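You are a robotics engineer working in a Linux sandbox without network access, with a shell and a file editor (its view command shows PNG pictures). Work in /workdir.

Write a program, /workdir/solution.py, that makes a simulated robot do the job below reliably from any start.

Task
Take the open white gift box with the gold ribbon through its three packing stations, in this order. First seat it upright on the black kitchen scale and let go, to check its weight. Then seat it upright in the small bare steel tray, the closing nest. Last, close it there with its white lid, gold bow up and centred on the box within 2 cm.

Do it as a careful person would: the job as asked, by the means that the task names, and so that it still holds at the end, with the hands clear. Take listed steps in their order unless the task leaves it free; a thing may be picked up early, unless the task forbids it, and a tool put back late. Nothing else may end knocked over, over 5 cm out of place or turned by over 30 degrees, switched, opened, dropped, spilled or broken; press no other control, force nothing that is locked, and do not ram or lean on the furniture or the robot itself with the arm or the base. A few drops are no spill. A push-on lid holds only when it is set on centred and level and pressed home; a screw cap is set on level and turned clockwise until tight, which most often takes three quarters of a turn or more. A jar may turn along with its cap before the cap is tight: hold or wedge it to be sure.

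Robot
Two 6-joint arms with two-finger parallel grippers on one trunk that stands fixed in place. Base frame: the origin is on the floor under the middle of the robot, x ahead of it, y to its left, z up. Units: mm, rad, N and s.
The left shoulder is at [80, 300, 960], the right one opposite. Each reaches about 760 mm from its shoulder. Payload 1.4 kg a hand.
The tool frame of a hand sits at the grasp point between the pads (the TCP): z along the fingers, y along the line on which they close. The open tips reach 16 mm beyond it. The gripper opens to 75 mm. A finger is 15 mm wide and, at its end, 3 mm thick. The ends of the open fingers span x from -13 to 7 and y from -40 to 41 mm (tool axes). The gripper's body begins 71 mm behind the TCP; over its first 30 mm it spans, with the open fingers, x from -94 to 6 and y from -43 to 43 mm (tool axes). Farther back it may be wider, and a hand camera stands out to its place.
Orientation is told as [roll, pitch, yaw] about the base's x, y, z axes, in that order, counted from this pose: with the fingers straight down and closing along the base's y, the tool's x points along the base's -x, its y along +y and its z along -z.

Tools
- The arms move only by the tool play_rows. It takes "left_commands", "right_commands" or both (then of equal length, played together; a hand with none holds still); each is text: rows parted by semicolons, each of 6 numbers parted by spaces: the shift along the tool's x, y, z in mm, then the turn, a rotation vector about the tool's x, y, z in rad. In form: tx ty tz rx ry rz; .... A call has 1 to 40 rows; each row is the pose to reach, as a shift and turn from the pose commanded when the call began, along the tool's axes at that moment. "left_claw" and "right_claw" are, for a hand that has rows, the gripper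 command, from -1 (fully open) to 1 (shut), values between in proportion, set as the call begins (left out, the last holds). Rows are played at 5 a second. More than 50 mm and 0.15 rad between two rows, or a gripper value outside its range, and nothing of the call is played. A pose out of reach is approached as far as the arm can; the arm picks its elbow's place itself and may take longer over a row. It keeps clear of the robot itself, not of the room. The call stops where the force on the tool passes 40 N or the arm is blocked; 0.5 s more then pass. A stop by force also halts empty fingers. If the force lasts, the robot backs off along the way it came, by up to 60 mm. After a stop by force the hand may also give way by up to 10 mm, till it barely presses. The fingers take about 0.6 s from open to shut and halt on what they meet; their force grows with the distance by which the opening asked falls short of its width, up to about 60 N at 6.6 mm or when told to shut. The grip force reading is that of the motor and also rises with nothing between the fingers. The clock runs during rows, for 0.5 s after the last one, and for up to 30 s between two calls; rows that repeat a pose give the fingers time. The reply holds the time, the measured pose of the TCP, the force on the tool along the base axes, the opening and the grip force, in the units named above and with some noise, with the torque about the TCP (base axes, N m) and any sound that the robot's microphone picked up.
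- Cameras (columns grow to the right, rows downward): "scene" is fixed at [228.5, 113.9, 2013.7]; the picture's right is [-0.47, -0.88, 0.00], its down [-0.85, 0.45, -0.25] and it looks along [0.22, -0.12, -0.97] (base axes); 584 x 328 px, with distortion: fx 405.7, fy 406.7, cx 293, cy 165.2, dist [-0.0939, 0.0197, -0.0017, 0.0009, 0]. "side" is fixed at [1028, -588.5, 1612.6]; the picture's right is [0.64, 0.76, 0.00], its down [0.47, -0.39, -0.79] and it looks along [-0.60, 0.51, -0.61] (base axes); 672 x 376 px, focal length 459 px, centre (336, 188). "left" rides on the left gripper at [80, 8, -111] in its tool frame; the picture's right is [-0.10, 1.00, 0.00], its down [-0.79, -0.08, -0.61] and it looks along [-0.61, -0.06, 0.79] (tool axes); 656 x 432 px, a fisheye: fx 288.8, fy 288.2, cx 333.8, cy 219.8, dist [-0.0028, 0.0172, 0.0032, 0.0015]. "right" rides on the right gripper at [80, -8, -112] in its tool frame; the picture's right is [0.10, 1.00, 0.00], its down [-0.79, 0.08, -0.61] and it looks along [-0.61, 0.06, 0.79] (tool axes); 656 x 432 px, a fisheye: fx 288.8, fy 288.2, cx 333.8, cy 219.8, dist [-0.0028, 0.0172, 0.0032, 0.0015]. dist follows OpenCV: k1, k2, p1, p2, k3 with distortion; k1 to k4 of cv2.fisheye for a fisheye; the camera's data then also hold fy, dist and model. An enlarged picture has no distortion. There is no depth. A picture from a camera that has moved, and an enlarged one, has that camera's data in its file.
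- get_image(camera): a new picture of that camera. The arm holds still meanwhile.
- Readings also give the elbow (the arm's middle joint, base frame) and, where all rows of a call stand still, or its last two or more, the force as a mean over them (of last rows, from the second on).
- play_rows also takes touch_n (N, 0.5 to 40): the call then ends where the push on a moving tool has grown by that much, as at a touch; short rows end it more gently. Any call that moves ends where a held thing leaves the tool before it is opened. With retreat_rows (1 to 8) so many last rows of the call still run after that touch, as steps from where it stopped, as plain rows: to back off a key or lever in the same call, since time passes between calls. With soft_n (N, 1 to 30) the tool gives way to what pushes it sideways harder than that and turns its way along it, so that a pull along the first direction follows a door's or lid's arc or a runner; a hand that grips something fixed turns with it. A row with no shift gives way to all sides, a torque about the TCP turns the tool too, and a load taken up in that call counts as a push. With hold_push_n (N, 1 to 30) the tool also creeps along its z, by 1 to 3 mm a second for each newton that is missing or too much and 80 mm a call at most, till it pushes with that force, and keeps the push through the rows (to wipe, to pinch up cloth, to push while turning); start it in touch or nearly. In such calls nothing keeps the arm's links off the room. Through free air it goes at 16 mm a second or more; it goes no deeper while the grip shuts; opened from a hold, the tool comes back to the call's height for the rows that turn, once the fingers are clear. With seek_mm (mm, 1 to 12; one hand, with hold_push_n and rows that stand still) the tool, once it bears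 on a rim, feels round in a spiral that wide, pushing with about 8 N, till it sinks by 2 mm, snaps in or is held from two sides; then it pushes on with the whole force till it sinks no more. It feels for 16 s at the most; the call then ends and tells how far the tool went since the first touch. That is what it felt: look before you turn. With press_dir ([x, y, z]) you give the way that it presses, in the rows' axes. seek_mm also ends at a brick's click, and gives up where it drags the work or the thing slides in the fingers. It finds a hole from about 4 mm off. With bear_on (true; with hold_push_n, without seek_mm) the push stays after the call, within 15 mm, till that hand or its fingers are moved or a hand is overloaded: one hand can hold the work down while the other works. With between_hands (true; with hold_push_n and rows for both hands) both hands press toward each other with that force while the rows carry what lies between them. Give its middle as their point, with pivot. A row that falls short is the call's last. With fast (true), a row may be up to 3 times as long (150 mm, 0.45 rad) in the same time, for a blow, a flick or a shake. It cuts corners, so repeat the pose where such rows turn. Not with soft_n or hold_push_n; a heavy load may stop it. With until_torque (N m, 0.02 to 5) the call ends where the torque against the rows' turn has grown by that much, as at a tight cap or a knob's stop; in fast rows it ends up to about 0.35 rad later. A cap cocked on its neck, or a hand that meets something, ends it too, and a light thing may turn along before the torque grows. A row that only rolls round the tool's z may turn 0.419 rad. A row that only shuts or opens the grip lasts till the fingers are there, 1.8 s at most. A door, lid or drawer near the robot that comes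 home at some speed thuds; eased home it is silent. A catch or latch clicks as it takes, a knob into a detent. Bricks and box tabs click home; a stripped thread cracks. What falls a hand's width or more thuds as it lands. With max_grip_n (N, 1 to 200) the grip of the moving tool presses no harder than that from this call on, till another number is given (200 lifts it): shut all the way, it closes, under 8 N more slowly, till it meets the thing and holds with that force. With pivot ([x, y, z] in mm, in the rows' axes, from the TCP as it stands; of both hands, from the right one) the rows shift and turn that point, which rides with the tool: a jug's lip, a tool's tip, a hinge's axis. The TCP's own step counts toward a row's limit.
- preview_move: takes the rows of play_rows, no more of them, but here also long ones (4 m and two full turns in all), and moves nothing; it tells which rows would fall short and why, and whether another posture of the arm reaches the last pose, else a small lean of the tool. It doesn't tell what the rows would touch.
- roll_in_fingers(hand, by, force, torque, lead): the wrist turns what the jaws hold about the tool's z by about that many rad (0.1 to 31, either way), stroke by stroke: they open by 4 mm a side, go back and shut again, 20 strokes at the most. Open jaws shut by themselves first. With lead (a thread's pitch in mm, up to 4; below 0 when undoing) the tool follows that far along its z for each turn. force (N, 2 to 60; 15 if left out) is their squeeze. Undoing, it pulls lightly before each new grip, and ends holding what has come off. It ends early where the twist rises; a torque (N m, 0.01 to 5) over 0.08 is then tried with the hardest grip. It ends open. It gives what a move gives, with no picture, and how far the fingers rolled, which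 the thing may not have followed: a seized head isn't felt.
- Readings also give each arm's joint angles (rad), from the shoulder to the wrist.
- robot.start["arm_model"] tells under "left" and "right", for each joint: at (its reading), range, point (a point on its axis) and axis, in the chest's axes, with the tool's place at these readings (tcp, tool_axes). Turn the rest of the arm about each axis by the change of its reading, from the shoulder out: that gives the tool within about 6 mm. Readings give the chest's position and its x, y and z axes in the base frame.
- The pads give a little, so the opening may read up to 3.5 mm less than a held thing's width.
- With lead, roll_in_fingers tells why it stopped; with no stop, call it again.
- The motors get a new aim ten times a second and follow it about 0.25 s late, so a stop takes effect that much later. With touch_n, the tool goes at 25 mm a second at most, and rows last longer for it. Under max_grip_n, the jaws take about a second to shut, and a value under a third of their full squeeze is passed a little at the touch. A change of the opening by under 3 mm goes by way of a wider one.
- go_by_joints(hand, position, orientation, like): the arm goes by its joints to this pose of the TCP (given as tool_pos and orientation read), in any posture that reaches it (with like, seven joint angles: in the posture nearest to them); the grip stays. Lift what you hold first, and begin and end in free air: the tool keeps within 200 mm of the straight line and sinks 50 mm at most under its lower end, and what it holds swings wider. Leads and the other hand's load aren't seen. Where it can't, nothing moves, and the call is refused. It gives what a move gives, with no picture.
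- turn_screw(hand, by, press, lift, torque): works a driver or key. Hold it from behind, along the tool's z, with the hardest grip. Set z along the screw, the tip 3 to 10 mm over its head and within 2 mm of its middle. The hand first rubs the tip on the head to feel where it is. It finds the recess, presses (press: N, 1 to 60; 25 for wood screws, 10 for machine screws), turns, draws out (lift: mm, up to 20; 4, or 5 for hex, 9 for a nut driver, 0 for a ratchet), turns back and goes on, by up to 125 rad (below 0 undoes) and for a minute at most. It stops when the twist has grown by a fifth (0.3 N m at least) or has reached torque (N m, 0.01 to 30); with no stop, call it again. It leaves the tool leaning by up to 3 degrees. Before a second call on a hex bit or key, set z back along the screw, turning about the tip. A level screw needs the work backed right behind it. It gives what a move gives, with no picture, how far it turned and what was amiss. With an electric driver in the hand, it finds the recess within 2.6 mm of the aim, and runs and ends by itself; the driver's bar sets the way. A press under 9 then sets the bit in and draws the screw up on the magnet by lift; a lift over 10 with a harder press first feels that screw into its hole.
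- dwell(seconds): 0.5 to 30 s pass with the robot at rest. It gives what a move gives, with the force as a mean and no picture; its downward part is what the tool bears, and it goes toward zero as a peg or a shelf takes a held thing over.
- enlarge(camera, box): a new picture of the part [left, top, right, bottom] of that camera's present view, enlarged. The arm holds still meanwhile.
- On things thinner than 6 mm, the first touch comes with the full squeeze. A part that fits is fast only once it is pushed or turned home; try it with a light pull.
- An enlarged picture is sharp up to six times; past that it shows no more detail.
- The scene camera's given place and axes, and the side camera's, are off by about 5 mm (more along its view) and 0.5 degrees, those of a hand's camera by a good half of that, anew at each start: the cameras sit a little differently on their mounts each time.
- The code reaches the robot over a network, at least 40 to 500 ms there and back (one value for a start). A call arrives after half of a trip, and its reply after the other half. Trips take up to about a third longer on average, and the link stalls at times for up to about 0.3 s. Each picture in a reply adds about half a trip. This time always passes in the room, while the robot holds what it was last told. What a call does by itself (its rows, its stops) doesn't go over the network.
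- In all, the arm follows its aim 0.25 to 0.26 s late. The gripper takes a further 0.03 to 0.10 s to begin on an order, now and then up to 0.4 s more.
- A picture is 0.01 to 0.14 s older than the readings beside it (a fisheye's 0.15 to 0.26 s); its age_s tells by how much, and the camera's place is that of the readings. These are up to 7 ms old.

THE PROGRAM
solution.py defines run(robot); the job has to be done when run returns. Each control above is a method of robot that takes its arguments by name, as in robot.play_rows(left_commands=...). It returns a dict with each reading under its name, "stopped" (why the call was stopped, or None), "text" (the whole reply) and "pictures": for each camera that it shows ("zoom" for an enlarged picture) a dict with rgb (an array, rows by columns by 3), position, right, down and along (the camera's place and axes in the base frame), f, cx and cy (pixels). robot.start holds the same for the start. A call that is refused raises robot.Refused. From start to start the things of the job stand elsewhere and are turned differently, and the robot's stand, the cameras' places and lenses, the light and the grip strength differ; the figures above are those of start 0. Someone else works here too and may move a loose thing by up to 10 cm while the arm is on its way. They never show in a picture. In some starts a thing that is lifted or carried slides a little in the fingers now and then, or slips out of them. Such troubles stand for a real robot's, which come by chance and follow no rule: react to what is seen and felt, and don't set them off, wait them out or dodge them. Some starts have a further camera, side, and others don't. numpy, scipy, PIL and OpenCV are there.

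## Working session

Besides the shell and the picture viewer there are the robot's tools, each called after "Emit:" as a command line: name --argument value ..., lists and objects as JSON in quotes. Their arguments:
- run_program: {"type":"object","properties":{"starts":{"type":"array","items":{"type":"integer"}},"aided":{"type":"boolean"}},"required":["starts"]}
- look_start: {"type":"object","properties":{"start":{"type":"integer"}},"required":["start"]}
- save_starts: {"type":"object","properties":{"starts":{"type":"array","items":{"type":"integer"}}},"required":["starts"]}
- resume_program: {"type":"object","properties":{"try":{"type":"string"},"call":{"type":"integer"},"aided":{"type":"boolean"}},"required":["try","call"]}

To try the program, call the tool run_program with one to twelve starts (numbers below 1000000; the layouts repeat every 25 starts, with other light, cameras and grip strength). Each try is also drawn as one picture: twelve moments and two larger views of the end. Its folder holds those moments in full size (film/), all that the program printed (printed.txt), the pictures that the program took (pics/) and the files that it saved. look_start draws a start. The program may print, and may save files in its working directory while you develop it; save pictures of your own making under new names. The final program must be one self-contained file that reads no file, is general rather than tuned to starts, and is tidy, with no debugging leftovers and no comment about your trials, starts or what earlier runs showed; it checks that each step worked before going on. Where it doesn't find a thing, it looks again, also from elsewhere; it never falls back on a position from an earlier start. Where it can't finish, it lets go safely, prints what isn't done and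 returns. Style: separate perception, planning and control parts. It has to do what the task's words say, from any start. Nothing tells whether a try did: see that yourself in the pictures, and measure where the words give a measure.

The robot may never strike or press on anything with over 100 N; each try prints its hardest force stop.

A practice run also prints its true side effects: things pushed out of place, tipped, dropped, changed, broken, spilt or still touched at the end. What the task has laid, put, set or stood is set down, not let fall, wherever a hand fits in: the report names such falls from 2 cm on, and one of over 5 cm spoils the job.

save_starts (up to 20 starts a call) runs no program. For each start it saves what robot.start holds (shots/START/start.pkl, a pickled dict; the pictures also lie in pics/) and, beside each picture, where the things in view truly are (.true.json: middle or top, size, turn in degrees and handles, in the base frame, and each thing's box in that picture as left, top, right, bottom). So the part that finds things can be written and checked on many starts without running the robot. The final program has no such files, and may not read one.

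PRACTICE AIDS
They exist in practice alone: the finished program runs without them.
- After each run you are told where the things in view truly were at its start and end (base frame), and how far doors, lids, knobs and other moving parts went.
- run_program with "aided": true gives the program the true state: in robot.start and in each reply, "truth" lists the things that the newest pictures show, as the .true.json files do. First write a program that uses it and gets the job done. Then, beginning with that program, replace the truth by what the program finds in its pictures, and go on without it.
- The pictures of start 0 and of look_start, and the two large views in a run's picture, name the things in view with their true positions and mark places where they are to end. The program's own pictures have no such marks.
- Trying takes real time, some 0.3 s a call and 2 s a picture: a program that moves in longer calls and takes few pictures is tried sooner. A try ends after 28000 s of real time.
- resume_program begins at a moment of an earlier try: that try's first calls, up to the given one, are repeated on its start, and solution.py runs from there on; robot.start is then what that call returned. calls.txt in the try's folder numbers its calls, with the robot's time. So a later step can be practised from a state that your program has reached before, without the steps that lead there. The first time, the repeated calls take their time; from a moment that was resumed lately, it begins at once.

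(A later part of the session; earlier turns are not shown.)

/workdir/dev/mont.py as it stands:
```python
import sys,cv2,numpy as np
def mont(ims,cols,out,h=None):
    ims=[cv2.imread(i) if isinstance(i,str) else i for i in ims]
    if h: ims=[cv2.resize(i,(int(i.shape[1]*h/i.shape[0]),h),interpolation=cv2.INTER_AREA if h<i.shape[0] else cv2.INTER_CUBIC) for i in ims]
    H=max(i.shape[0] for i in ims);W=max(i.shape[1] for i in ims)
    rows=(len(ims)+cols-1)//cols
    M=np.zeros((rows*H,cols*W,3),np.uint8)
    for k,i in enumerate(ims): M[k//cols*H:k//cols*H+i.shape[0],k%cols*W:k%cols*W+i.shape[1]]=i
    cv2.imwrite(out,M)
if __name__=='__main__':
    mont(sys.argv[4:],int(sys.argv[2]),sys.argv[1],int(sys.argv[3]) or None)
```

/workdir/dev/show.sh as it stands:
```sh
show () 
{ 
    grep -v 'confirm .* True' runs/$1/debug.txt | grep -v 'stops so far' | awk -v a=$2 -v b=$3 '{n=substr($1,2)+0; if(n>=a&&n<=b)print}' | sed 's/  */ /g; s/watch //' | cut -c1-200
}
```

Emit:
run_program --starts '[311,304,336,339,333,334,346,361,364,386,389,359]'

```text
start 311: the program ran to its end; ended at 300 s after 195 calls; force stops 0; side effects: none; picture: runs/039_start311/film.png
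truly, at the start (base frame, mm): gift box middle [565.0, 399.0, 958.0], turned -23.0 degrees; kitchen scale pan top [628.0, 150.0, 928.0], turned -90.0 degrees; drip tray top [587.0, -68.0, 912.0], turned -177.0 degrees; box lid middle [604.0, -253.0, 936.0], turned -52.0 degrees; kitchen scale tare button middle [524.0, 95.0, 929.0], slid to -0.0 (shut 0.0, open 2.0); kitchen scale middle [610.0, 150.0, 919.0], turned -90.0 degrees; label drawer middle [637.0, 180.0, 829.0], slid to 0.0 (shut 0.0, open 300.0); drip tray middle [587.0, -65.0, 915.0], turned -177.0 degrees; tool drawer middle [637.0, -580.0, 829.0], slid to 0.0 (shut 0.0, open 300.0)
truly, at the end (base frame, mm): gift box middle [576.0, -66.0, 962.0], turned -87.0 degrees; kitchen scale pan top [628.0, 150.0, 928.0], turned -90.0 degrees; drip tray top [587.0, -68.0, 912.0], turned -177.0 degrees; box lid middle [577.0, -66.0, 1011.0], turned 3.0 degrees
truly, parts that move: kitchen scale tare button slides from 0 (shut) to 2 (open) mm: -0 at the start, -0 to -0 on the way, -0 at the end; label drawer slides from 0 (shut) to 300 (open) mm: 0 at the start, 0 to 0 on the way, 0 at the end; tool drawer slides from 0 (shut) to 300 (open) mm: 0 at the start, 0 to 0 on the way, 0 at the end; thermometer key slides from 0 (shut) to 2 (open) mm: -0 at the start, -0 to -0 on the way, -0 at the end
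Trouble: with this grip the reach is too short for the box.
Trouble: the box has been moved.

start 304: the program ran to its end; ended at 183 s after 144 calls; force stops 0; side effects: none; picture: runs/039_start304/film.png
truly, at the start (base frame, mm): gift box middle [559.0, 289.0, 958.0], turned -155.0 degrees; kitchen scale pan top [528.0, 100.0, 928.0], turned -90.0 degrees; drip tray top [433.0, -116.0, 912.0], turned 104.0 degrees; box lid middle [466.0, -407.0, 936.0], turned 58.0 degrees; kitchen scale tare button middle [424.0, 45.0, 929.0], slid to -0.0 (shut 0.0, open 2.0); kitchen scale middle [510.0, 100.0, 919.0], turned -90.0 degrees; label drawer middle [537.0, 130.0, 829.0], slid to 0.0 (shut 0.0, open 300.0); tool drawer middle [537.0, -630.0, 829.0], slid to 0.0 (shut 0.0, open 300.0); drip tray middle [436.0, -115.0, 915.0], turned 104.0 degrees; probe thermometer middle [650.0, 610.0, 917.0], turned -90.0 degrees
truly, at the end (base frame, mm): gift box middle [438.0, -115.0, 962.0], turned 104.0 degrees; kitchen scale pan top [528.0, 100.0, 928.0], turned -90.0 degrees; drip tray top [434.0, -115.0, 912.0], turned 105.0 degrees; box lid middle [438.0, -115.0, 1011.0], turned 14.0 degrees; drip tray middle [437.0, -115.0, 915.0], turned 105.0 degrees; kitchen scale tare button middle [424.0, 45.0, 929.0], slid to -0.0 (shut 0.0, open 2.0); kitchen scale middle [510.0, 100.0, 919.0], turned -90.0 degrees
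truly, parts that move: kitchen scale tare button slides from 0 (shut) to 2 (open) mm: -0 at the start, -0 to -0 on the way, -0 at the end; label drawer slides from 0 (shut) to 300 (open) mm: 0 at the start, 0 to 0 on the way, 0 at the end; tool drawer slides from 0 (shut) to 300 (open) mm: 0 at the start, 0 to 0 on the way, 0 at the end; dial turns from 0 (shut) to 355 (open) degrees: 0 at the start, 0 to 0 on the way, 0 at the end; thermometer key slides from 0 (shut) to 2 (open) mm: -0 at the start, -0 to -0 on the way, -0 at the end

start 336: the program ran to its end; ended at 202 s after 147 calls; force stops 0; side effects: none; picture: runs/039_start336/film.png
truly, at the start (base frame, mm): gift box middle [565.0, 399.0, 958.0], turned -23.0 degrees; kitchen scale pan top [628.0, 150.0, 928.0], turned -90.0 degrees; drip tray top [587.0, -68.0, 912.0], turned -177.0 degrees; box lid middle [604.0, -253.0, 936.0], turned -52.0 degrees; kitchen scale tare button middle [524.0, 95.0, 929.0], slid to -0.0 (shut 0.0, open 2.0); kitchen scale middle [610.0, 150.0, 919.0], turned -90.0 degrees; label drawer middle [637.0, 180.0, 829.0], slid to 0.0 (shut 0.0, open 300.0); drip tray middle [587.0, -65.0, 915.0], turned -177.0 degrees; tool drawer middle [637.0, -580.0, 829.0], slid to 0.0 (shut 0.0, open 300.0)
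truly, at the end (base frame, mm): gift box middle [583.0, -64.0, 962.0], turned -87.0 degrees; kitchen scale pan top [628.0, 150.0, 928.0], turned -90.0 degrees; drip tray top [587.0, -67.0, 912.0], turned -177.0 degrees; box lid middle [584.0, -64.0, 1011.0], turned 3.0 degrees
truly, parts that move: kitchen scale tare button slides from 0 (shut) to 2 (open) mm: -0 at the start, -0 to -0 on the way, -0 at the end; label drawer slides from 0 (shut) to 300 (open) mm: 0 at the start, 0 to 0 on the way, 0 at the end; tool drawer slides from 0 (shut) to 300 (open) mm: 0 at the start, 0 to 0 on the way, 0 at the end; thermometer key slides from 0 (shut) to 2 (open) mm: -0 at the start, -0 to -0 on the way, -0 at the end

start 339: the program ran to its end; ended at 281 s after 180 calls; force stops 0; side effects: none; picture: runs/039_start339/film.png
truly, at the start (base frame, mm): gift box middle [524.0, 152.0, 958.0], turned -44.0 degrees; kitchen scale pan top [628.0, -50.0, 928.0], turned -90.0 degrees; drip tray top [563.0, -274.0, 912.0], turned -12.0 degrees; box lid middle [565.0, -485.0, 936.0], turned 16.0 degrees; drip tray middle [562.0, -277.0, 915.0], turned -12.0 degrees; kitchen scale tare button middle [524.0, -105.0, 929.0], slid to -0.0 (shut 0.0, open 2.0); probe thermometer middle [750.0, 460.0, 917.0], turned -90.0 degrees; kitchen scale middle [610.0, -50.0, 919.0], turned -90.0 degrees; label drawer middle [637.0, -20.0, 829.0], slid to 0.0 (shut 0.0, open 300.0); wick drawer middle [637.0, 670.0, 829.0], slid to 0.0 (shut 0.0, open 300.0)
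truly, at the end (base frame, mm): gift box middle [571.0, -277.0, 962.0], turned -12.0 degrees; kitchen scale pan top [628.0, -50.0, 928.0], turned -90.0 degrees; drip tray top [563.0, -274.0, 912.0], turned -12.0 degrees; box lid middle [571.0, -277.0, 1011.0], turned -12.0 degrees; drip tray middle [562.0, -277.0, 915.0], turned -12.0 degrees
truly, parts that move: kitchen scale tare button slides from 0 (shut) to 2 (open) mm: -0 at the start, -0 to -0 on the way, -0 at the end; label drawer slides from 0 (shut) to 300 (open) mm: 0 at the start, 0 to 0 on the way, 0 at the end; wick drawer slides from 0 (shut) to 300 (open) mm: 0 at the start, 0 to 0 on the way, 0 at the end; thermometer key slides from 0 (shut) to 2 (open) mm: -0 at the start, -0 to -0 on the way, -0 at the end; tool drawer slides from 0 (shut) to 300 (open) mm: 0 at the start, 0 to 0 on the way, 0 at the end
Trouble: the right arm was stopped: stopped in row 11 (right hand): the held thing left the tool; the commanded pose is now the measured one.

start 333: the program ran to its end; ended at 253 s after 160 calls; force stops 0; side effects: none; picture: runs/039_start333/film.png
truly, at the start (base frame, mm): gift box middle [642.0, 316.0, 958.0], turned 33.0 degrees; kitchen scale pan top [578.0, 100.0, 928.0], turned -90.0 degrees; drip tray top [533.0, -88.0, 912.0], turned -12.0 degrees; box lid middle [487.0, -399.0, 936.0], turned 19.0 degrees; drip tray middle [532.0, -91.0, 915.0], turned -12.0 degrees; kitchen scale tare button middle [474.0, 45.0, 929.0], slid to -0.0 (shut 0.0, open 2.0); kitchen scale middle [560.0, 100.0, 919.0], turned -90.0 degrees; label drawer middle [587.0, 130.0, 829.0], slid to 0.0 (shut 0.0, open 300.0)
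truly, at the end (base frame, mm): gift box middle [536.0, -91.0, 962.0], turned -12.0 degrees; kitchen scale pan top [578.0, 100.0, 928.0], turned -90.0 degrees; drip tray top [533.0, -88.0, 912.0], turned -12.0 degrees; box lid middle [537.0, -91.0, 1011.0], turned -11.0 degrees
truly, parts that move: kitchen scale tare button slides from 0 (shut) to 2 (open) mm: -0 at the start, -0 to -0 on the way, -0 at the end; label drawer slides from 0 (shut) to 300 (open) mm: 0 at the start, 0 to 0 on the way, 0 at the end; thermometer key slides from 0 (shut) to 2 (open) mm: -0 at the start, -0 to -0 on the way, -0 at the end; wick drawer slides from 0 (shut) to 300 (open) mm: 0 at the start, 0 to 0 on the way, 0 at the end; tool drawer slides from 0 (shut) to 300 (open) mm: 0 at the start, 0 to 0 on the way, 0 at the end
Trouble: the left hand does not see the box where it was.

start 334: the program ran to its end; ended at 221 s after 185 calls; force stops 0; side effects: none; picture: runs/039_start334/film.png
truly, at the start (base frame, mm): gift box middle [649.0, 352.0, 958.0], turned -35.0 degrees; kitchen scale pan top [628.0, 150.0, 928.0], turned -90.0 degrees; drip tray top [573.0, -38.0, 912.0], turned -11.0 degrees; box lid middle [521.0, -249.0, 936.0], turned 114.0 degrees; kitchen scale tare button middle [524.0, 95.0, 929.0], slid to -0.0 (shut 0.0, open 2.0); kitchen scale middle [610.0, 150.0, 919.0], turned -90.0 degrees; label drawer middle [637.0, 180.0, 829.0], slid to 0.0 (shut 0.0, open 300.0); drip tray middle [572.0, -41.0, 915.0], turned -11.0 degrees; tool drawer middle [637.0, -580.0, 829.0], slid to 0.0 (shut 0.0, open 300.0)
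truly, at the end (base frame, mm): gift box middle [578.0, -42.0, 962.0], turned -100.0 degrees; kitchen scale pan top [628.0, 150.0, 928.0], turned -90.0 degrees; drip tray top [573.0, -38.0, 912.0], turned -10.0 degrees; box lid middle [578.0, -43.0, 1011.0], turned 170.0 degrees
truly, parts that move: kitchen scale tare button slides from 0 (shut) to 2 (open) mm: -0 at the start, -0 to -0 on the way, -0 at the end; label drawer slides from 0 (shut) to 300 (open) mm: 0 at the start, 0 to 0 on the way, 0 at the end; tool drawer slides from 0 (shut) to 300 (open) mm: 0 at the start, 0 to 0 on the way, 0 at the end; thermometer key slides from 0 (shut) to 2 (open) mm: -0 at the start, -0 to -0 on the way, -0 at the end
Trouble: the left hand does not see the box where it was.

start 346: the program ran to its end; ended at 313 s after 174 calls; force stops 0; side effects: none; picture: runs/039_start346/film.png
truly, at the start (base frame, mm): gift box middle [642.0, 352.0, 958.0], turned -16.0 degrees; kitchen scale pan top [578.0, 100.0, 928.0], turned -90.0 degrees; drip tray top [538.0, -90.0, 912.0], turned 169.0 degrees; box lid middle [511.0, -299.0, 936.0], turned 49.0 degrees; kitchen scale tare button middle [474.0, 45.0, 929.0], slid to -0.0 (shut 0.0, open 2.0); drip tray middle [539.0, -87.0, 915.0], turned 169.0 degrees; kitchen scale middle [560.0, 100.0, 919.0], turned -90.0 degrees; label drawer middle [587.0, 130.0, 829.0], slid to 0.0 (shut 0.0, open 300.0); tool drawer middle [587.0, -630.0, 829.0], slid to 0.0 (shut 0.0, open 300.0); thermometer key middle [700.0, 512.0, 924.0], slid to -0.0 (shut 0.0, open 2.0)
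truly, at the end (base frame, mm): gift box middle [546.0, -87.0, 962.0], turned -11.0 degrees; kitchen scale pan top [578.0, 100.0, 928.0], turned -90.0 degrees; drip tray top [538.0, -90.0, 912.0], turned 169.0 degrees; box lid middle [547.0, -87.0, 1011.0], turned -11.0 degrees
truly, parts that move: kitchen scale tare button slides from 0 (shut) to 2 (open) mm: -0 at the start, -0 to -0 on the way, -0 at the end; label drawer slides from 0 (shut) to 300 (open) mm: 0 at the start, 0 to 0 on the way, 0 at the end; tool drawer slides from 0 (shut) to 300 (open) mm: 0 at the start, 0 to 0 on the way, 0 at the end; thermometer key slides from 0 (shut) to 2 (open) mm: -0 at the start, -0 to -0 on the way, -0 at the end; dial turns from 0 (shut) to 355 (open) degrees: 0 at the start, 0 to 0 on the way, 0 at the end
Trouble: the lid is not where it should be.

start 361: the program ran to its end; ended at 203 s after 148 calls; force stops 0; side effects: none; picture: runs/039_start361/film.png
truly, at the start (base frame, mm): gift box middle [565.0, 399.0, 958.0], turned -23.0 degrees; kitchen scale pan top [628.0, 150.0, 928.0], turned -90.0 degrees; drip tray top [587.0, -68.0, 912.0], turned -177.0 degrees; box lid middle [604.0, -253.0, 936.0], turned -52.0 degrees; kitchen scale tare button middle [524.0, 95.0, 929.0], slid to -0.0 (shut 0.0, open 2.0); kitchen scale middle [610.0, 150.0, 919.0], turned -90.0 degrees; label drawer middle [637.0, 180.0, 829.0], slid to 0.0 (shut 0.0, open 300.0); drip tray middle [587.0, -65.0, 915.0], turned -177.0 degrees; tool drawer middle [637.0, -580.0, 829.0], slid to 0.0 (shut 0.0, open 300.0)
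truly, at the end (base frame, mm): gift box middle [577.0, -64.0, 962.0], turned -87.0 degrees; kitchen scale pan top [628.0, 150.0, 928.0], turned -90.0 degrees; drip tray top [587.0, -68.0, 912.0], turned -177.0 degrees; box lid middle [578.0, -64.0, 1011.0], turned 3.0 degrees
truly, parts that move: kitchen scale tare button slides from 0 (shut) to 2 (open) mm: -0 at the start, -0 to -0 on the way, -0 at the end; label drawer slides from 0 (shut) to 300 (open) mm: 0 at the start, 0 to 0 on the way, 0 at the end; tool drawer slides from 0 (shut) to 300 (open) mm: 0 at the start, 0 to 0 on the way, 0 at the end; thermometer key slides from 0 (shut) to 2 (open) mm: -0 at the start, -0 to -0 on the way, -0 at the end

start 364: the program ran to its end; ended at 387 s after 221 calls; force stops 0; side effects: none; picture: runs/039_start364/film.png
truly, at the start (base frame, mm): gift box middle [524.0, 152.0, 958.0], turned -44.0 degrees; kitchen scale pan top [628.0, -50.0, 928.0], turned -90.0 degrees; drip tray top [563.0, -274.0, 912.0], turned -12.0 degrees; box lid middle [565.0, -485.0, 936.0], turned 16.0 degrees; drip tray middle [562.0, -277.0, 915.0], turned -12.0 degrees; kitchen scale tare button middle [524.0, -105.0, 929.0], slid to -0.0 (shut 0.0, open 2.0); probe thermometer middle [750.0, 460.0, 917.0], turned -90.0 degrees; kitchen scale middle [610.0, -50.0, 919.0], turned -90.0 degrees; label drawer middle [637.0, -20.0, 829.0], slid to 0.0 (shut 0.0, open 300.0); wick drawer middle [637.0, 670.0, 829.0], slid to 0.0 (shut 0.0, open 300.0)
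truly, at the end (base frame, mm): gift box middle [570.0, -278.0, 962.0], turned -13.0 degrees; kitchen scale pan top [628.0, -50.0, 928.0], turned -90.0 degrees; drip tray top [563.0, -274.0, 912.0], turned -12.0 degrees; box lid middle [571.0, -278.0, 1011.0], turned -13.0 degrees; drip tray middle [562.0, -277.0, 915.0], turned -12.0 degrees
truly, parts that move: kitchen scale tare button slides from 0 (shut) to 2 (open) mm: -0 at the start, -0 to -0 on the way, -0 at the end; label drawer slides from 0 (shut) to 300 (open) mm: 0 at the start, 0 to 0 on the way, 0 at the end; wick drawer slides from 0 (shut) to 300 (open) mm: 0 at the start, 0 to 0 on the way, 0 at the end; thermometer key slides from 0 (shut) to 2 (open) mm: -0 at the start, -0 to -0 on the way, -0 at the end; tool drawer slides from 0 (shut) to 300 (open) mm: 0 at the start, 0 to 0 on the way, 0 at the end
Trouble: with this grip the reach is too short for the box.
Trouble: the box cannot be lined up with the scale.

start 386: the program ran to its end; ended at 228 s after 168 calls; force stops 0; side effects: none; picture: runs/039_start386/film.png
truly, at the start (base frame, mm): gift box middle [565.0, 399.0, 958.0], turned -23.0 degrees; kitchen scale pan top [628.0, 150.0, 928.0], turned -90.0 degrees; drip tray top [587.0, -68.0, 912.0], turned -177.0 degrees; box lid middle [604.0, -253.0, 936.0], turned -52.0 degrees; kitchen scale tare button middle [524.0, 95.0, 929.0], slid to -0.0 (shut 0.0, open 2.0); kitchen scale middle [610.0, 150.0, 919.0], turned -90.0 degrees; label drawer middle [637.0, 180.0, 829.0], slid to 0.0 (shut 0.0, open 300.0); drip tray middle [587.0, -65.0, 915.0], turned -177.0 degrees; tool drawer middle [637.0, -580.0, 829.0], slid to 0.0 (shut 0.0,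 open 300.0)
truly, at the end (base frame, mm): gift box middle [584.0, -64.0, 962.0], turned 3.0 degrees; kitchen scale pan top [628.0, 150.0, 928.0], turned -90.0 degrees; drip tray top [587.0, -68.0, 912.0], turned -177.0 degrees; box lid middle [583.0, -65.0, 1011.0], turned 3.0 degrees
truly, parts that move: kitchen scale tare button slides from 0 (shut) to 2 (open) mm: -0 at the start, -0 to -0 on the way, -0 at the end; label drawer slides from 0 (shut) to 300 (open) mm: 0 at the start, 0 to 0 on the way, 0 at the end; tool drawer slides from 0 (shut) to 300 (open) mm: 0 at the start, 0 to 0 on the way, 0 at the end; thermometer key slides from 0 (shut) to 2 (open) mm: -0 at the start, -0 to -0 on the way, -0 at the end
Trouble: with this grip the reach is too short for the box.

start 389: the program ran to its end; ended at 467 s after 282 calls; force stops 0; side effects: none; picture: runs/039_start389/film.png
truly, at the start (base frame, mm): gift box middle [524.0, 152.0, 958.0], turned -44.0 degrees; kitchen scale pan top [628.0, -50.0, 928.0], turned -90.0 degrees; drip tray top [563.0, -274.0, 912.0], turned -12.0 degrees; box lid middle [565.0, -485.0, 936.0], turned 16.0 degrees; drip tray middle [562.0, -277.0, 915.0], turned -12.0 degrees; kitchen scale tare button middle [524.0, -105.0, 929.0], slid to -0.0 (shut 0.0, open 2.0); probe thermometer middle [750.0, 460.0, 917.0], turned -90.0 degrees; kitchen scale middle [610.0, -50.0, 919.0], turned -90.0 degrees; label drawer middle [637.0, -20.0, 829.0], slid to 0.0 (shut 0.0, open 300.0); wick drawer middle [637.0, 670.0, 829.0], slid to 0.0 (shut 0.0, open 300.0)
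truly, at the end (base frame, mm): gift box middle [569.0, -277.0, 962.0], turned -102.0 degrees; kitchen scale pan top [628.0, -50.0, 928.0], turned -90.0 degrees; drip tray top [563.0, -274.0, 912.0], turned -12.0 degrees; box lid middle [570.0, -277.0, 1011.0], turned -13.0 degrees; drip tray middle [562.0, -277.0, 915.0], turned -12.0 degrees
truly, parts that move: kitchen scale tare button slides from 0 (shut) to 2 (open) mm: -0 at the start, -0 to -0 on the way, -0 at the end; label drawer slides from 0 (shut) to 300 (open) mm: 0 at the start, 0 to 0 on the way, 0 at the end; wick drawer slides from 0 (shut) to 300 (open) mm: 0 at the start, 0 to 0 on the way, 0 at the end; thermometer key slides from 0 (shut) to 2 (open) mm: -0 at the start, -0 to -0 on the way, -0 at the end; tool drawer slides from 0 (shut) to 300 (open) mm: 0 at the start, 0 to 0 on the way, 0 at the end
Trouble: the left arm would not reach its goal.
Trouble: the box cannot be lined up with the scale.

start 359: the program ran to its end; ended at 250 s after 168 calls; force stops 0; side effects: none; picture: runs/039_start359/film.png
truly, at the start (base frame, mm): gift box middle [649.0, 352.0, 958.0], turned -35.0 degrees; kitchen scale pan top [628.0, 150.0, 928.0], turned -90.0 degrees; drip tray top [573.0, -38.0, 912.0], turned -11.0 degrees; box lid middle [521.0, -249.0, 936.0], turned 114.0 degrees; kitchen scale tare button middle [524.0, 95.0, 929.0], slid to -0.0 (shut 0.0, open 2.0); kitchen scale middle [610.0, 150.0, 919.0], turned -90.0 degrees; label drawer middle [637.0, 180.0, 829.0], slid to 0.0 (shut 0.0, open 300.0); drip tray middle [572.0, -41.0, 915.0], turned -11.0 degrees; tool drawer middle [637.0, -580.0, 829.0], slid to 0.0 (shut 0.0, open 300.0)
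truly, at the end (base frame, mm): gift box middle [580.0, -41.0, 962.0], turned -100.0 degrees; kitchen scale pan top [628.0, 150.0, 928.0], turned -90.0 degrees; drip tray top [573.0, -38.0, 912.0], turned -10.0 degrees; box lid middle [580.0, -41.0, 1011.0], turned 170.0 degrees
truly, parts that move: kitchen scale tare button slides from 0 (shut) to 2 (open) mm: -0 at the start, -0 to -0 on the way, -0 at the end; label drawer slides from 0 (shut) to 300 (open) mm: 0 at the start, 0 to 0 on the way, 0 at the end; tool drawer slides from 0 (shut) to 300 (open) mm: 0 at the start, 0 to 0 on the way, 0 at the end; thermometer key slides from 0 (shut) to 2 (open) mm: -0 at the start, -0 to -0 on the way, -0 at the end
Trouble: the left hand does not see the box where it was.
```

```bash
cd /workdir; . dev/show.sh; echo 364; show 039_start364 15 125 | grep -v 'moved?' | sed 's/| T None //' | cut -c1-170
```

```text
364
[19] orient left True tries 1 [0.25 0.49 0.98 0.78]x0 shift [-10. 5.6 3.8] twist [-2.6 -0.6 0.4]
[21] sight right box True tries 1 [0.96 0.92 0. 0. ]x0 shift [-10.9 -3.4 4.4] twist [ 1. -2.5 -2.2]
[21] reach box [ 0.2 0.13 0.03 -0.02 -0.06] plan margin 0.14
[23] TROUBLE with this grip the reach is too short for the box ['bring', 'run', 'pick', '_reach1', 'check_reach']
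[31] orient right True tries 1 [1. 0.95 0.89 0. ]x0 shift [-8.2 -8.3 4.5] twist [ 2.5 -1.7 -3.1]
[33] sight left box True tries 1 [0.92 0. 0.82 0.42]x0 shift [-10. 2.1 4.8] twist [-2.7 -1.1 0.4]
[33] reach box [ 0.9 0.13 0.04 0.78 -0.02] plan margin -0.02
[35] sight left box True tries 1 [0.88]x0 shift [-12.8 2.1 6.4] twist [-3.9 -1.4 0. ]
[38] sight left box True tries 1 [0.87]x0 shift [-14.4 7.4 4.8] twist [-5.4 -2.5 -2.4]
[41] at grasp box [522.5 149.5 910. ] y46.6 l[0. 0.] off [165.9 265.2] h -18.0 | lag [-2.2 0.1 2.7] w 75.0 g [64. 0. 77.] 60.0
[42] gripped box [522.5 149.5 910. ] y46.6 l[0. 0.] off [165.9 265.2] h -18.0 | lag [-1.1 -0.6 3.3] w 2.5 g [64. -1. 77.] 60.0
[45] box [516.6 153.4 958.5] y42.0 l[1.4 0.4] off [179.7 275.6] h 30.5 [0.99 0.95 0.89 1. ]x0 | lag [-2.1 0.4 -6.6] w 2.2 g [66. -1. 77.] 60.3
[45] reach box [ 0.6 0.04 -0.07 0.63 -0.12] plan margin -0.02
[49] box [600.8 -58.6 963.7] y89.1 l[-3.1 -1.6] off [27.2 8.2] h 35.7 [0.99 0.96 0.78 0.94]x0 | lag [-2.2 2.6 -1.2] w 2.2 g [ 78. -12. 76.] 58.4
[52] box [607.4 -41.8 934.3] y90.1 l[-0. 0.4] off [20.6 9.7] h 6.3 [1. 0.97 0.76 0.98]x0 | lag [ -2.3 2.4 -11.1] w 2.2 g [ 78. -13. 74.] 58.0
[55] box [605.2 -38.7 938.5] y89.7 l[0.7 0.6] off [22.4 12.3] h 10.5 [0.99 0.97 0.75 0.98]x0 | lag [-2.2 4.2 -8.6] w 2.2 g [ 78. -13. 74.] 58.1
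[59] box [606.8 -39.7 935.8] y89.5 l[0.6 0.8] off [20.8 11.2] h 7.8 [1. 0.98 0.73 1. ]x0 | lag [ -1.2 3.2 -10.4] w 2.2 g [ 77. -14. 77.] 58.3
[62] box [608.4 -42.9 938.7] y89.5 l[0.5 0.4] off [20.8 8.1] h 10.7 [0.91 0.97 0.39 0.98]x0 | lag [-1.2 2. -8.8] w 2.2 g [ 79. -11. 78.] 58.4
[65] box [608.9 -40.5 944.2] y90.0 l[-0.1 -0.3] off [20. 10.9] h 16.2 [1. 0.97 0.54 0.98]x0 | lag [ -1.6 3. -10.8] w 2.2 g [ 77. -14. 75.] 58.3
[68] box [608.9 -42.6 943.6] y89.3 l[-0.2 -0.2] off [19.2 8.5] h 15.6 [1. 0.97 0.63 1. ]x0 | lag [-2.5 3. -7.8] w 2.2 g [ 77. -13. 76.] 58.3
[71] box [610.4 -42.5 939.4] y89.6 l[-0.1 0.1] off [18.2 8.4] h 11.4 [1. 0.96 0.5 0.98]x0 | lag [ -0. 2.6 -11.1] w 2.2 g [ 77. -13. 77.] 58.4
[74] box [609.6 -42.6 937.7] y89.6 l[0.2 0.4] off [19. 8.4] h 9.7 [0.99 0.97 0.51 1. ]x0 | lag [ -1.1 2.2 -11.6] w 2.2 g [ 78. -12. 79.] 58.4
[77] box [608.1 -41.3 947.1] y89.4 l[0.1 0. ] off [21.3 9.8] h 19.1 [1. 0.94 0.4 0.98]x0 | lag [ -2.3 3.3 -10.4] w 2.2 g [ 78. -13. 73.] 57.9
[80] box [609.2 -41.9 938.4] y89.6 l[0.2 0.4] off [19.9 8.9] h 10.4 [1. 0.98 0.41 0.98]x0 | lag [ -1.8 1.9 -12.2] w 2.2 g [ 77. -13. 75.] 58.0
[90] TROUBLE the box cannot be lined up with the scale ['bring', 'run', 'set_down', 'align']
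[98] orient left True tries 1 [0.75 0.44 0.99 0.82]x0 shift [-5.8 6.1 3.5] twist [-2.3 -0.4 0.6]
[100] sight right box True tries 1 [0.95 1. 0. 0. ]x0 shift [-10.4 -3.6 3.9] twist [ 0.9 -2.4 -2.4]
[100] reach box [ 0.13 0.13 0.04 -0.15 -0.03] plan margin -0.07
[102] sight right box True tries 1 [0.93]x0 shift [-13.7 -2. 3.6] twist [ 0.7 -2.6 -2.6]
[105] sight right box True tries 1 [0.94]x0 shift [-14.5 -2.2 3.2] twist [ 0.6 -2.8 -2.8]
[107] at grasp box [537.5 146.9 910. ] y46.6 l[0. 0.] off [131.7 243.6] h -18.0 | lag [-2.5 -0. 6. ] w 75.0 g [ 0. 64. 77.] 60.0
[108] gripped box [537.5 146.9 910. ] y46.6 l[0. 0.] off [131.7 243.6] h -18.0 | lag [-0.7 0.8 -0.4] w 2.2 g [-0. 64. 78.] 60.1
[112] box [511.2 119. 967.3] y46.1 l[-1.7 1.9] off [158.9 216.4] h 39.3 [1. 0.96 0.9 0.25]x0 | lag [ -0.4 1. -19.9] w 2.2 g [ 0. 63. 73.] 60.0
[112] reach box [ 0.07 0.09 0. 0.23 -0.1 ] plan margin -0.07
[116] box [626.1 -68.9 954.5] y74.9 l[-2.8 -0.1] off [ 0.5 17. ] h 26.5 [0.99 0.95 0.99 0.82]x0 | lag [-0.3 -3.1 -4.5] w 2.2 g [ 4. 73. 75.] 62.3
[119] box [622.9 -50.4 931.1] y75.4 l[-0.2 1.4] off [3.2 2. ] h 3.1 [1. 0.93 0.99 0.38]x0 | lag [ -1.8 -1.4 -14.8] w 2.2 g [ 3. 73. 74.] 62.3
[122] box [627.4 -50.5 935.5] y75.5 l[-0. -0.1] off [1.7 2. ] h 7.5 [1. 0.94 0.99 0.4 ]x0 | lag [ -0.6 -0.7 -10. ] w 2.2 g [ 3. 73. 74.] 62.2
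[125] box [626.2 -50.8 929.1] y75.4 l[ 0. -0.4] off [0.3 1.5] h 1.1 [0.99 0.92 0.95 0.38]x0 | lag [-0.6 -0.5 -4.9] w 2.2 g [ 2. 73. 74.] 62.2
```

```bash
cd /workdir; . dev/show.sh; echo 389; show 039_start389 15 190 | grep -v 'moved?' | sed 's/| T None //' | cut -c1-170
```

```text
389
[19] orient right True tries 1 [0.97 0.94 0.83 0. ]x0 shift [-10.3 -0.5 8. ] twist [ 2.1 -2.3 -2.6]
[21] sight left box True tries 1 [0.96 0. 0.88 0.45]x0 shift [-6.6 12. 5.3] twist [-2.9 -1.3 0.3]
[21] reach box [ 0.9 0.11 0.02 0.78 -0.06] plan margin 0.03
[23] sight left box True tries 1 [0.94]x0 shift [-8.2 15.3 2.5] twist [-3.3 -3.3 -1.3]
[26] sight left box True tries 1 [0.86]x0 shift [-8.8 15.8 6.6] twist [-4.8 -3.1 -1.8]
[28] at grasp box [526.5 156.3 910. ] y46.8 l[0. 0.] off [166.5 263.6] h -18.0 | lag [-3.7 2.8 0.4] w 75.0 g [64. 0. 77.] 60.0
[29] gripped box [526.5 156.3 910. ] y46.8 l[0. 0.] off [166.5 263.6] h -18.0 | lag [-1.3 0.2 3.3] w 2.4 g [65. 0. 77.] 59.6
[33] box [523.4 157.6 970.7] y43.7 l[ 1.2 -0.6] off [175.2 268.9] h 42.7 [0.98 0.93 0.96 1. ]x0 | lag [-1.5 0.1 -3.8] w 2.3 g [68. -2. 79.] 60.0
[33] reach box [ 0.56 0.01 -0.07 0.6 -0.13] plan margin 0.03
[37] box [602.5 -48.6 957. ] y89.3 l[-2.7 -0.5] off [30.4 5.2] h 29.0 [0.98 0.94 0.96 0.99]x0 | lag [-1.6 2.8 -6.7] w 2.3 g [ 80. -13. 79.] 58.8
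[41] box [609.9 -34.7 941.2] y89.6 l[0. 0.2] off [22.8 9.9] h 13.2 [0.98 0.97 0.94 0.99]x0 | lag [-2.2 2.1 -7.8] w 2.3 g [ 79. -15. 78.] 58.5
[41] tight left -0.21 3 6 [ 665. 18. 1032.] [0.51 0.96 0.55 0.65 1.96 0.26] ['run', 'set_down', 'align', 'go', 'glide']
[42] TEXT ['left hand out of reach, approached as far as the arm can: row 25 (row 25: the arm is stretched; short by 4.0 mm and 0.0 rad)']
[45] box [613.3 -31.9 940.6] y90.1 l[ 0.2 -2.3] off [19.2 12.5] h 12.6 [0.98 0.96 0.81 0.99]x0 | lag [-2.6 4.5 -5.5] w 2.3 g [ 79. -15. 81.] 56.3
[45] tight left -0.29 3 6 [ 665. 18. 1034.] [0.51 0.95 0.55 0.7 1.94 0.27] ['run', 'set_down', 'align', 'go', 'glide']
[56] TROUBLE the left arm would not reach its goal ['bring', 'run', 'set_down', 'align', 'go', 'glide', '_play1', 'play']
[64] orient left True tries 1 [0.78 0.53 0.98 0.85]x0 shift [-1.1 15.3 4.7] twist [-2.5 -0.5 0.5]
[66] sight right box True tries 1 [0.94 0.92 0. 0. ]x0 shift [-9.7 0.6 5.2] twist [ 0.6 -2. -2.8]
[66] reach box [ 0.09 0.18 0.09 -0.11 0.03] plan margin -0.11
[68] sight right box True tries 1 [0.96]x0 shift [-10.9 1.1 4.8] twist [ 0.9 -2.4 -2.6]
[71] sight right box True tries 1 [0.95]x0 shift [-12.7 2.8 4.5] twist [ 0.5 -2.4 -3.2]
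[74] at grasp box [541.9 157. 910. ] y47.6 l[0. 0.] off [138.2 251.1] h -18.0 | lag [-3.3 1.5 10.3] w 75.0 g [ 0. 64. 77.] 60.0
[75] gripped box [541.9 157. 910. ] y47.6 l[0. 0.] off [138.2 251.1] h -18.0 | lag [-2.4 1.6 6.5] w 2.3 g [ 0. 63. 78.] 60.1
[79] box [513.1 122.8 968. ] y47.3 l[-2.3 2.6] off [166.9 216.6] h 40.0 [0.93 0.94 1. 0.2 ]x0 | lag [ -0.9 1.4 -19.8] w 2.3 g [-0. 63. 75.] 60.3
[79] reach box [0.06 0.17 0.08 0.27 0.02] plan margin -0.11
[83] box [627. -42.3 955.2] y15.5 l[0.8 0.7] off [5. 1.5] h 27.2 [0.93 0.92 1. 0.38]x0 | lag [-1.5 -1.8 -5.7] w 2.3 g [ 1. 61. 73.] 59.8
[86] box [635.7 -42.6 930.4] y15.1 l[ 0.8 -2.9] off [4.5 1.2] h 2.4 [0.96 0.95 1. 0.15]x0 | lag [-1.5 -1.7 -5.8] w 2.3 g [ 1. 61. 79.] 56.9
[89] box [623.9 -49. 946.3] y15.3 l[ 0.4 -0.5] off [7.9 5.4] h 18.3 [0.99 0.95 1. 0.3 ]x0 | lag [-0. -1.4 3.4] w 2.3 g [ 7. 63. 83.] 57.5
[92] box [627.5 -45.5 938.3] y15.2 l[ 0.9 -2.4] off [4.1 2.2] h 10.3 [0.98 0.94 1. 0.45]x0 | lag [-1. -1.5 -6. ] w 2.3 g [ 3. 61. 83.] 54.7
[95] box [614.5 -53.4 936.3] y15.3 l[0. 0.1] off [17.1 9.9] h 8.3 [0.99 0.96 1. 0.22]x0 | lag [-0.3 0.5 -6. ] w 2.3 g [ 6. 64. 80.] 54.9
[98] box [614.9 -51.1 936.7] y15.7 l[-0.1 -0.1] off [17.1 8.1] h 8.7 [0.99 0.94 1. 0.42]x0 | lag [-1.2 -1.6 -7. ] w 2.3 g [ 3. 62. 82.] 54.3
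[101] box [610.3 -55.4 944.4] y15.2 l[-0.3 0.2] off [21.4 11.9] h 16.4 [1. 0.93 1. 0.55]x0 | lag [-0.7 -0.9 -0.8] w 2.3 g [ 3. 62. 83.] 54.4
[105] box [611. -53.1 937.9] y15.5 l[-0.1 0.8] off [20.9 9.8] h 9.9 [0.99 0.96 1. 0.55]x0 | lag [-1.4 -0.2 -9.8] w 2.3 g [ 3. 62. 82.] 54.2
[108] box [611.1 -54.5 942.5] y15.1 l[-0.1 0.2] off [20.6 11.1] h 14.5 [1. 0.95 1. 0.55]x0 | lag [-2.3 -1.3 -5.9] w 2.3 g [ 3. 62. 82.] 54.2
[111] box [612.7 -54.3 935.8] y15.2 l[-0.2 0.2] off [18.9 10.8] h 7.8 [0.99 0.95 1. 0.5 ]x0 | lag [ -1.3 -1.2 -11.8] w 2.3 g [ 4. 62. 82.] 54.2
[114] box [611.4 -55.3 943.4] y15.3 l[-0.1 0. ] off [20.2 11.7] h 15.4 [1. 0.95 1. 0.55]x0 | lag [-1.3 -1.2 -6.2] w 2.3 g [ 3. 62. 82.] 54.2
[115] tight right -0.37 18 19 [ 511. 198. 1040.] [0.83 0.93 0.55 0.72 1.57 0.02] ['run', 'put_back', 'stand', 'hoist', 'glide']
[123] TROUBLE the box cannot be lined up with the scale ['bring', 'run', 'set_down', 'align']
[131] orient left True tries 1 [0.52 0.72 0.94 0.79]x0 shift [-4. 7.3 8.2] twist [-2.7 -1.9 -0.2]
[133] sight right box True tries 1 [0.97 0.65 0.82 0. ]x0 shift [-10.4 3.9 7.9] twist [ 1. -2.6 -1.8]
[133] reach box [0.72 0.46 0.37 0.55 0.3 ] plan margin 0.27
[135] sight right box True tries 1 [0.82]x0 shift [-11.1 4.3 7.9] twist [ 0.7 -2.7 -1.9]
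[138] sight right box True tries 1 [0.9]x0 shift [-12. 5.4 8.3] twist [ 0.6 -2.9 -1.9]
[140] at grasp box [597.6 -62. 928. ] y15.4 l[0. 0.] off [53.3 37.5] h 0.0 | lag [-5.5 0.2 0.7] w 75.0 g [ 0. -64. 77.] 60.0
[141] gripped box [597.6 -62. 928. ] y15.4 l[0. 0.] off [53.3 37.5] h 0.0 | lag [-3.7 0.6 2.5] w 2.3 g [ 0. -63. 78.] 60.0
[144] box [596.1 -60.1 960.6] y15.6 l[-0.2 0.8] off [55.2 35.6] h 32.6 [1. 0.95 1. 0.98]x0 | lag [-4.1 0.3 -4.2] w 2.3 g [ 1. -66. 81.] 60.5
[144] reach box [0.49 0.44 0.35 0.53 0.28] plan margin 0.27
[148] box [627.3 -46. 950.2] y0.9 l[-0.1 1.4] off [5. 2.8] h 22.2 [1. 0.94 1. 0.99]x0 | lag [-1.3 -2.9 -8.8] w 2.3 g [ 2. -66. 82.] 60.6
[151] box [630.6 -42.6 928.3] y0.2 l[-0.2 0.6] off [1.4 0.9] h 0.3 [0.99 0.94 1. 0.94]x0 | lag [ -1.7 -2.2 -15.3] w 2.3 g [ 2. -67. 83.] 60.6
[154] box [632.5 -41.6 927.7] y0.3 l[ 0.3 -0.5] off [0.9 2.1] h -0.3 [1. 0.95 1. 0.99]x0 | lag [ -1.9 -0.9 -11.5] w 2.3 g [ 2. -67. 82.] 60.5
[161] done box [631.9 -41.8 926.8] y0.2 l[-0.1 0. ] off [0.4 2. ] h -1.2 [1. 0.97 1. 0.97]x0 | lag [ 0.2 0.4 -3.5] w 75.0 g [ 2. -67. 82.] 60.5
[169] orient left True tries 1 [0.96 0.49 0.94 0.81]x0 shift [-0.8 8.9 4.3] twist [-3.3 -0.1 0.7]
[171] sight right box True tries 1 [1. 0.48 1. 0.52]x0 shift [-12.1 7.9 7.5] twist [ 0.3 -2.5 -1. ]
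[171] reach box [0.44 1.24 1.3 0.28 1.22] plan margin 0.27
[173] sight right box True tries 1 [0.95]x0 shift [-13.5 10.1 8.1] twist [ 0.1 -2.7 -1.5]
[176] sight right box True tries 1 [0.95]x0 shift [-13.5 9.5 7.7] twist [-0.2 -2.6 -1.3]
[178] at grasp box [631.8 -42.3 928. ] y0.1 l[ 0. -0.] off [ 31. 252.4] h 14.0 | lag [-5.4 0.1 1.5] w 75.0 g [ 0. -64. 77.] 60.0
[179] gripped box [631.8 -42.3 928. ] y0.1 l[ 0. -0.] off [ 31. 252.4] h 14.0 | lag [-1.4 1.3 5. ] w 2.3 g [ 0. -64. 77.] 59.8
[182] box [628.8 -41.6 960.2] y0.3 l[-0. 0.9] off [ 28.3 252.5] h 46.2 [0.99 0.95 1. 0.86]x0 | lag [-3.6 0.1 -2.4] w 2.3 g [ 3. -65. 81.] 60.7
[182] reach box [0.23 1.26 1.32 0.27 1.19] plan margin 0.27
[186] box [ 568.5 -278.6 939.4] y-12.0 l[-1.1 -1.6] off [3.3 8. ] h 25.4 [1. 0.93 0.82 0.93]x0 | lag [-3.1 -1.6 -9. ] w 2.2 g [ 0. -61. 85.] 57.4
[189] box [ 572.6 -271.9 940.9] y-12.1 l[-0.8 -3.9] off [6.1 0.7] h 26.9 [0.98 0.92 1. 0.93]x0 | lag [-3.5 -2. 1.5] w 2.3 g [ 0. -61. 89.] 54.5
```

```bash
cd /workdir; cat dev/t24.py; cat dev/lib.py | head -40; ls shots | tr '\n' ' '
```

```text
"""planning of the weighing with the box displaced all round"""
from lib import *
from t2 import truth
from multiprocessing import Pool
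def Tr(w,st):
    for plan in plans_to_seat(w,st,w[st.thing].pose):
        t=Transfer(w,st,plan)
        if t.watcher.lookout is not None: return t
    raise Trouble('no plan')
class R:
    def __init__(s,d): s.start=d
def one(s):
    d=pickle.load(open(f'shots/{s}/start.pkl','rb')); T=truth(s)
    job=Job(R(d)); w=job.world; e=float(os.environ.get('ERR',0))
    for a in job.arms.values(): a.shift=e*np.array([-22.,-5*np.sign(a.chain.points[0,1]),19.5]); a.twist=turn(e*np.array([-1.6,-7.4,-4.2])*DEG)
    mk=lambda t,dy=0: upright(*t.get('centre',t.get('top'))[:2],910,(t['yaw']+dy)*DEG)
    P={'scale':mk(T['kitchen scale pan'],90)@upright(-18,0,0,0),'tray':mk(T['drip tray']),'box':mk(T['gift box']),'lid':mk(T['box lid'])}
    for n in P: w.things[n]=Body(P[n],edges=KINDS[n].edges); w.homes[n].append(P[n])
    out=[];tot=0;n='box'
    for r in (60,100):
      for a in np.arange(12)*30:
        Q=nudged(P[n],np.r_[r*np.cos(a*DEG),r*np.sin(a*DEG),0,0,0,0])
        if not(clearance(thing_solids(n,Q),w.solids(but=[n]))>3 and clearance(w.solids(but=[n]),thing_solids(n,Q))>3 and Q[0,3]>440): continue
        w.things[n].expect(Q); tot+=1
        try:
            p=Tr(w,WEIGH).plan
            if p.margin<0.1: out.append(f'{r}/{a}:{p.arm.side[0]}{p.margin:.2f}')
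        except Trouble as e:
            t0=time.time(); p=plan_relay(w,WEIGH)
            out.append(f'{r}/{a}:FAIL' if p is None else f'{r}/{a}:relay {p.arm.side[0]}{p.margin:.2f} tw{wrap(yaw_of(p.goal)-yaw_of(P[n]),90*DEG)/DEG:.0f} then {plans_to_seat(w,WEIGH,p.goal)[0].margin:.2f} {time.time()-t0:.0f}s;')
    return f"{s} box{P[n][:2,3]} scale{P['scale'][:2,3]} of {tot}: "+' '.join(out)
if __name__=='__main__':
    with Pool(os.cpu_count()) as p:
        for r in p.imap(one,[int(a) for a in sys.argv[1:]] or [s if s!=7 else 57 for s in range(25)]): print(r)
import json,pickle,glob,os,sys,time
for f in sorted(glob.glob('/workdir/src/[a-y]_*.py')): exec(compile(open(f).read(),f,'exec'))
from mont import mont
np.set_printoptions(precision=2,suppress=True,linewidth=170)
def load(p):
    c={k:(np.array(v) if isinstance(v,list) else v) for k,v in json.load(open(p+'.json')).items()}
    c['rgb']=cv2.imread(p+'.png')[...,::-1]; return c
def draw(view,things,k=2,reach=2,hidden=None):
    im=cv2.resize(np.ascontiguousarray(view.rgb[...,::-1]).astype(np.uint8),None,fx=k,fy=k,interpolation=cv2.INTER_CUBIC)
    for t in things:
        for m in match_thing(view,t,reach,hidden):
            e,s,P=misfit(m); px=view.project(P)
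            for a,b,w,ee,ss in zip(px,m.pixels,m.weights,e,s):
                c=(0,0,255) if w==0 else ((0,255,0) if abs(ee)<max(1,1.2*np.linalg.norm(ss)) else (255,0,255))
                cv2.circle(im,tuple(np.rint(((a+.5)*k-.5)*16).astype(int).tolist()),20,c,-1,cv2.LINE_AA,4)
    return im
def desc(T): return f"{T[:3,3].round(1)} yaw {yaw_of(T)/DEG:.1f} lean {(np.array([-T[1,2],T[0,2]])/DEG).round(1)}"

def debug_shares(*a): print(a)
0 1 10 107 11 12 13 132 14 15 16 17 18 19 2 20 21 211 214 22 23 236 24 25 26 261 27 28 29 3 30 31 33 34 35 36 37 38 39 4 5 57 6 8 82 9 
```

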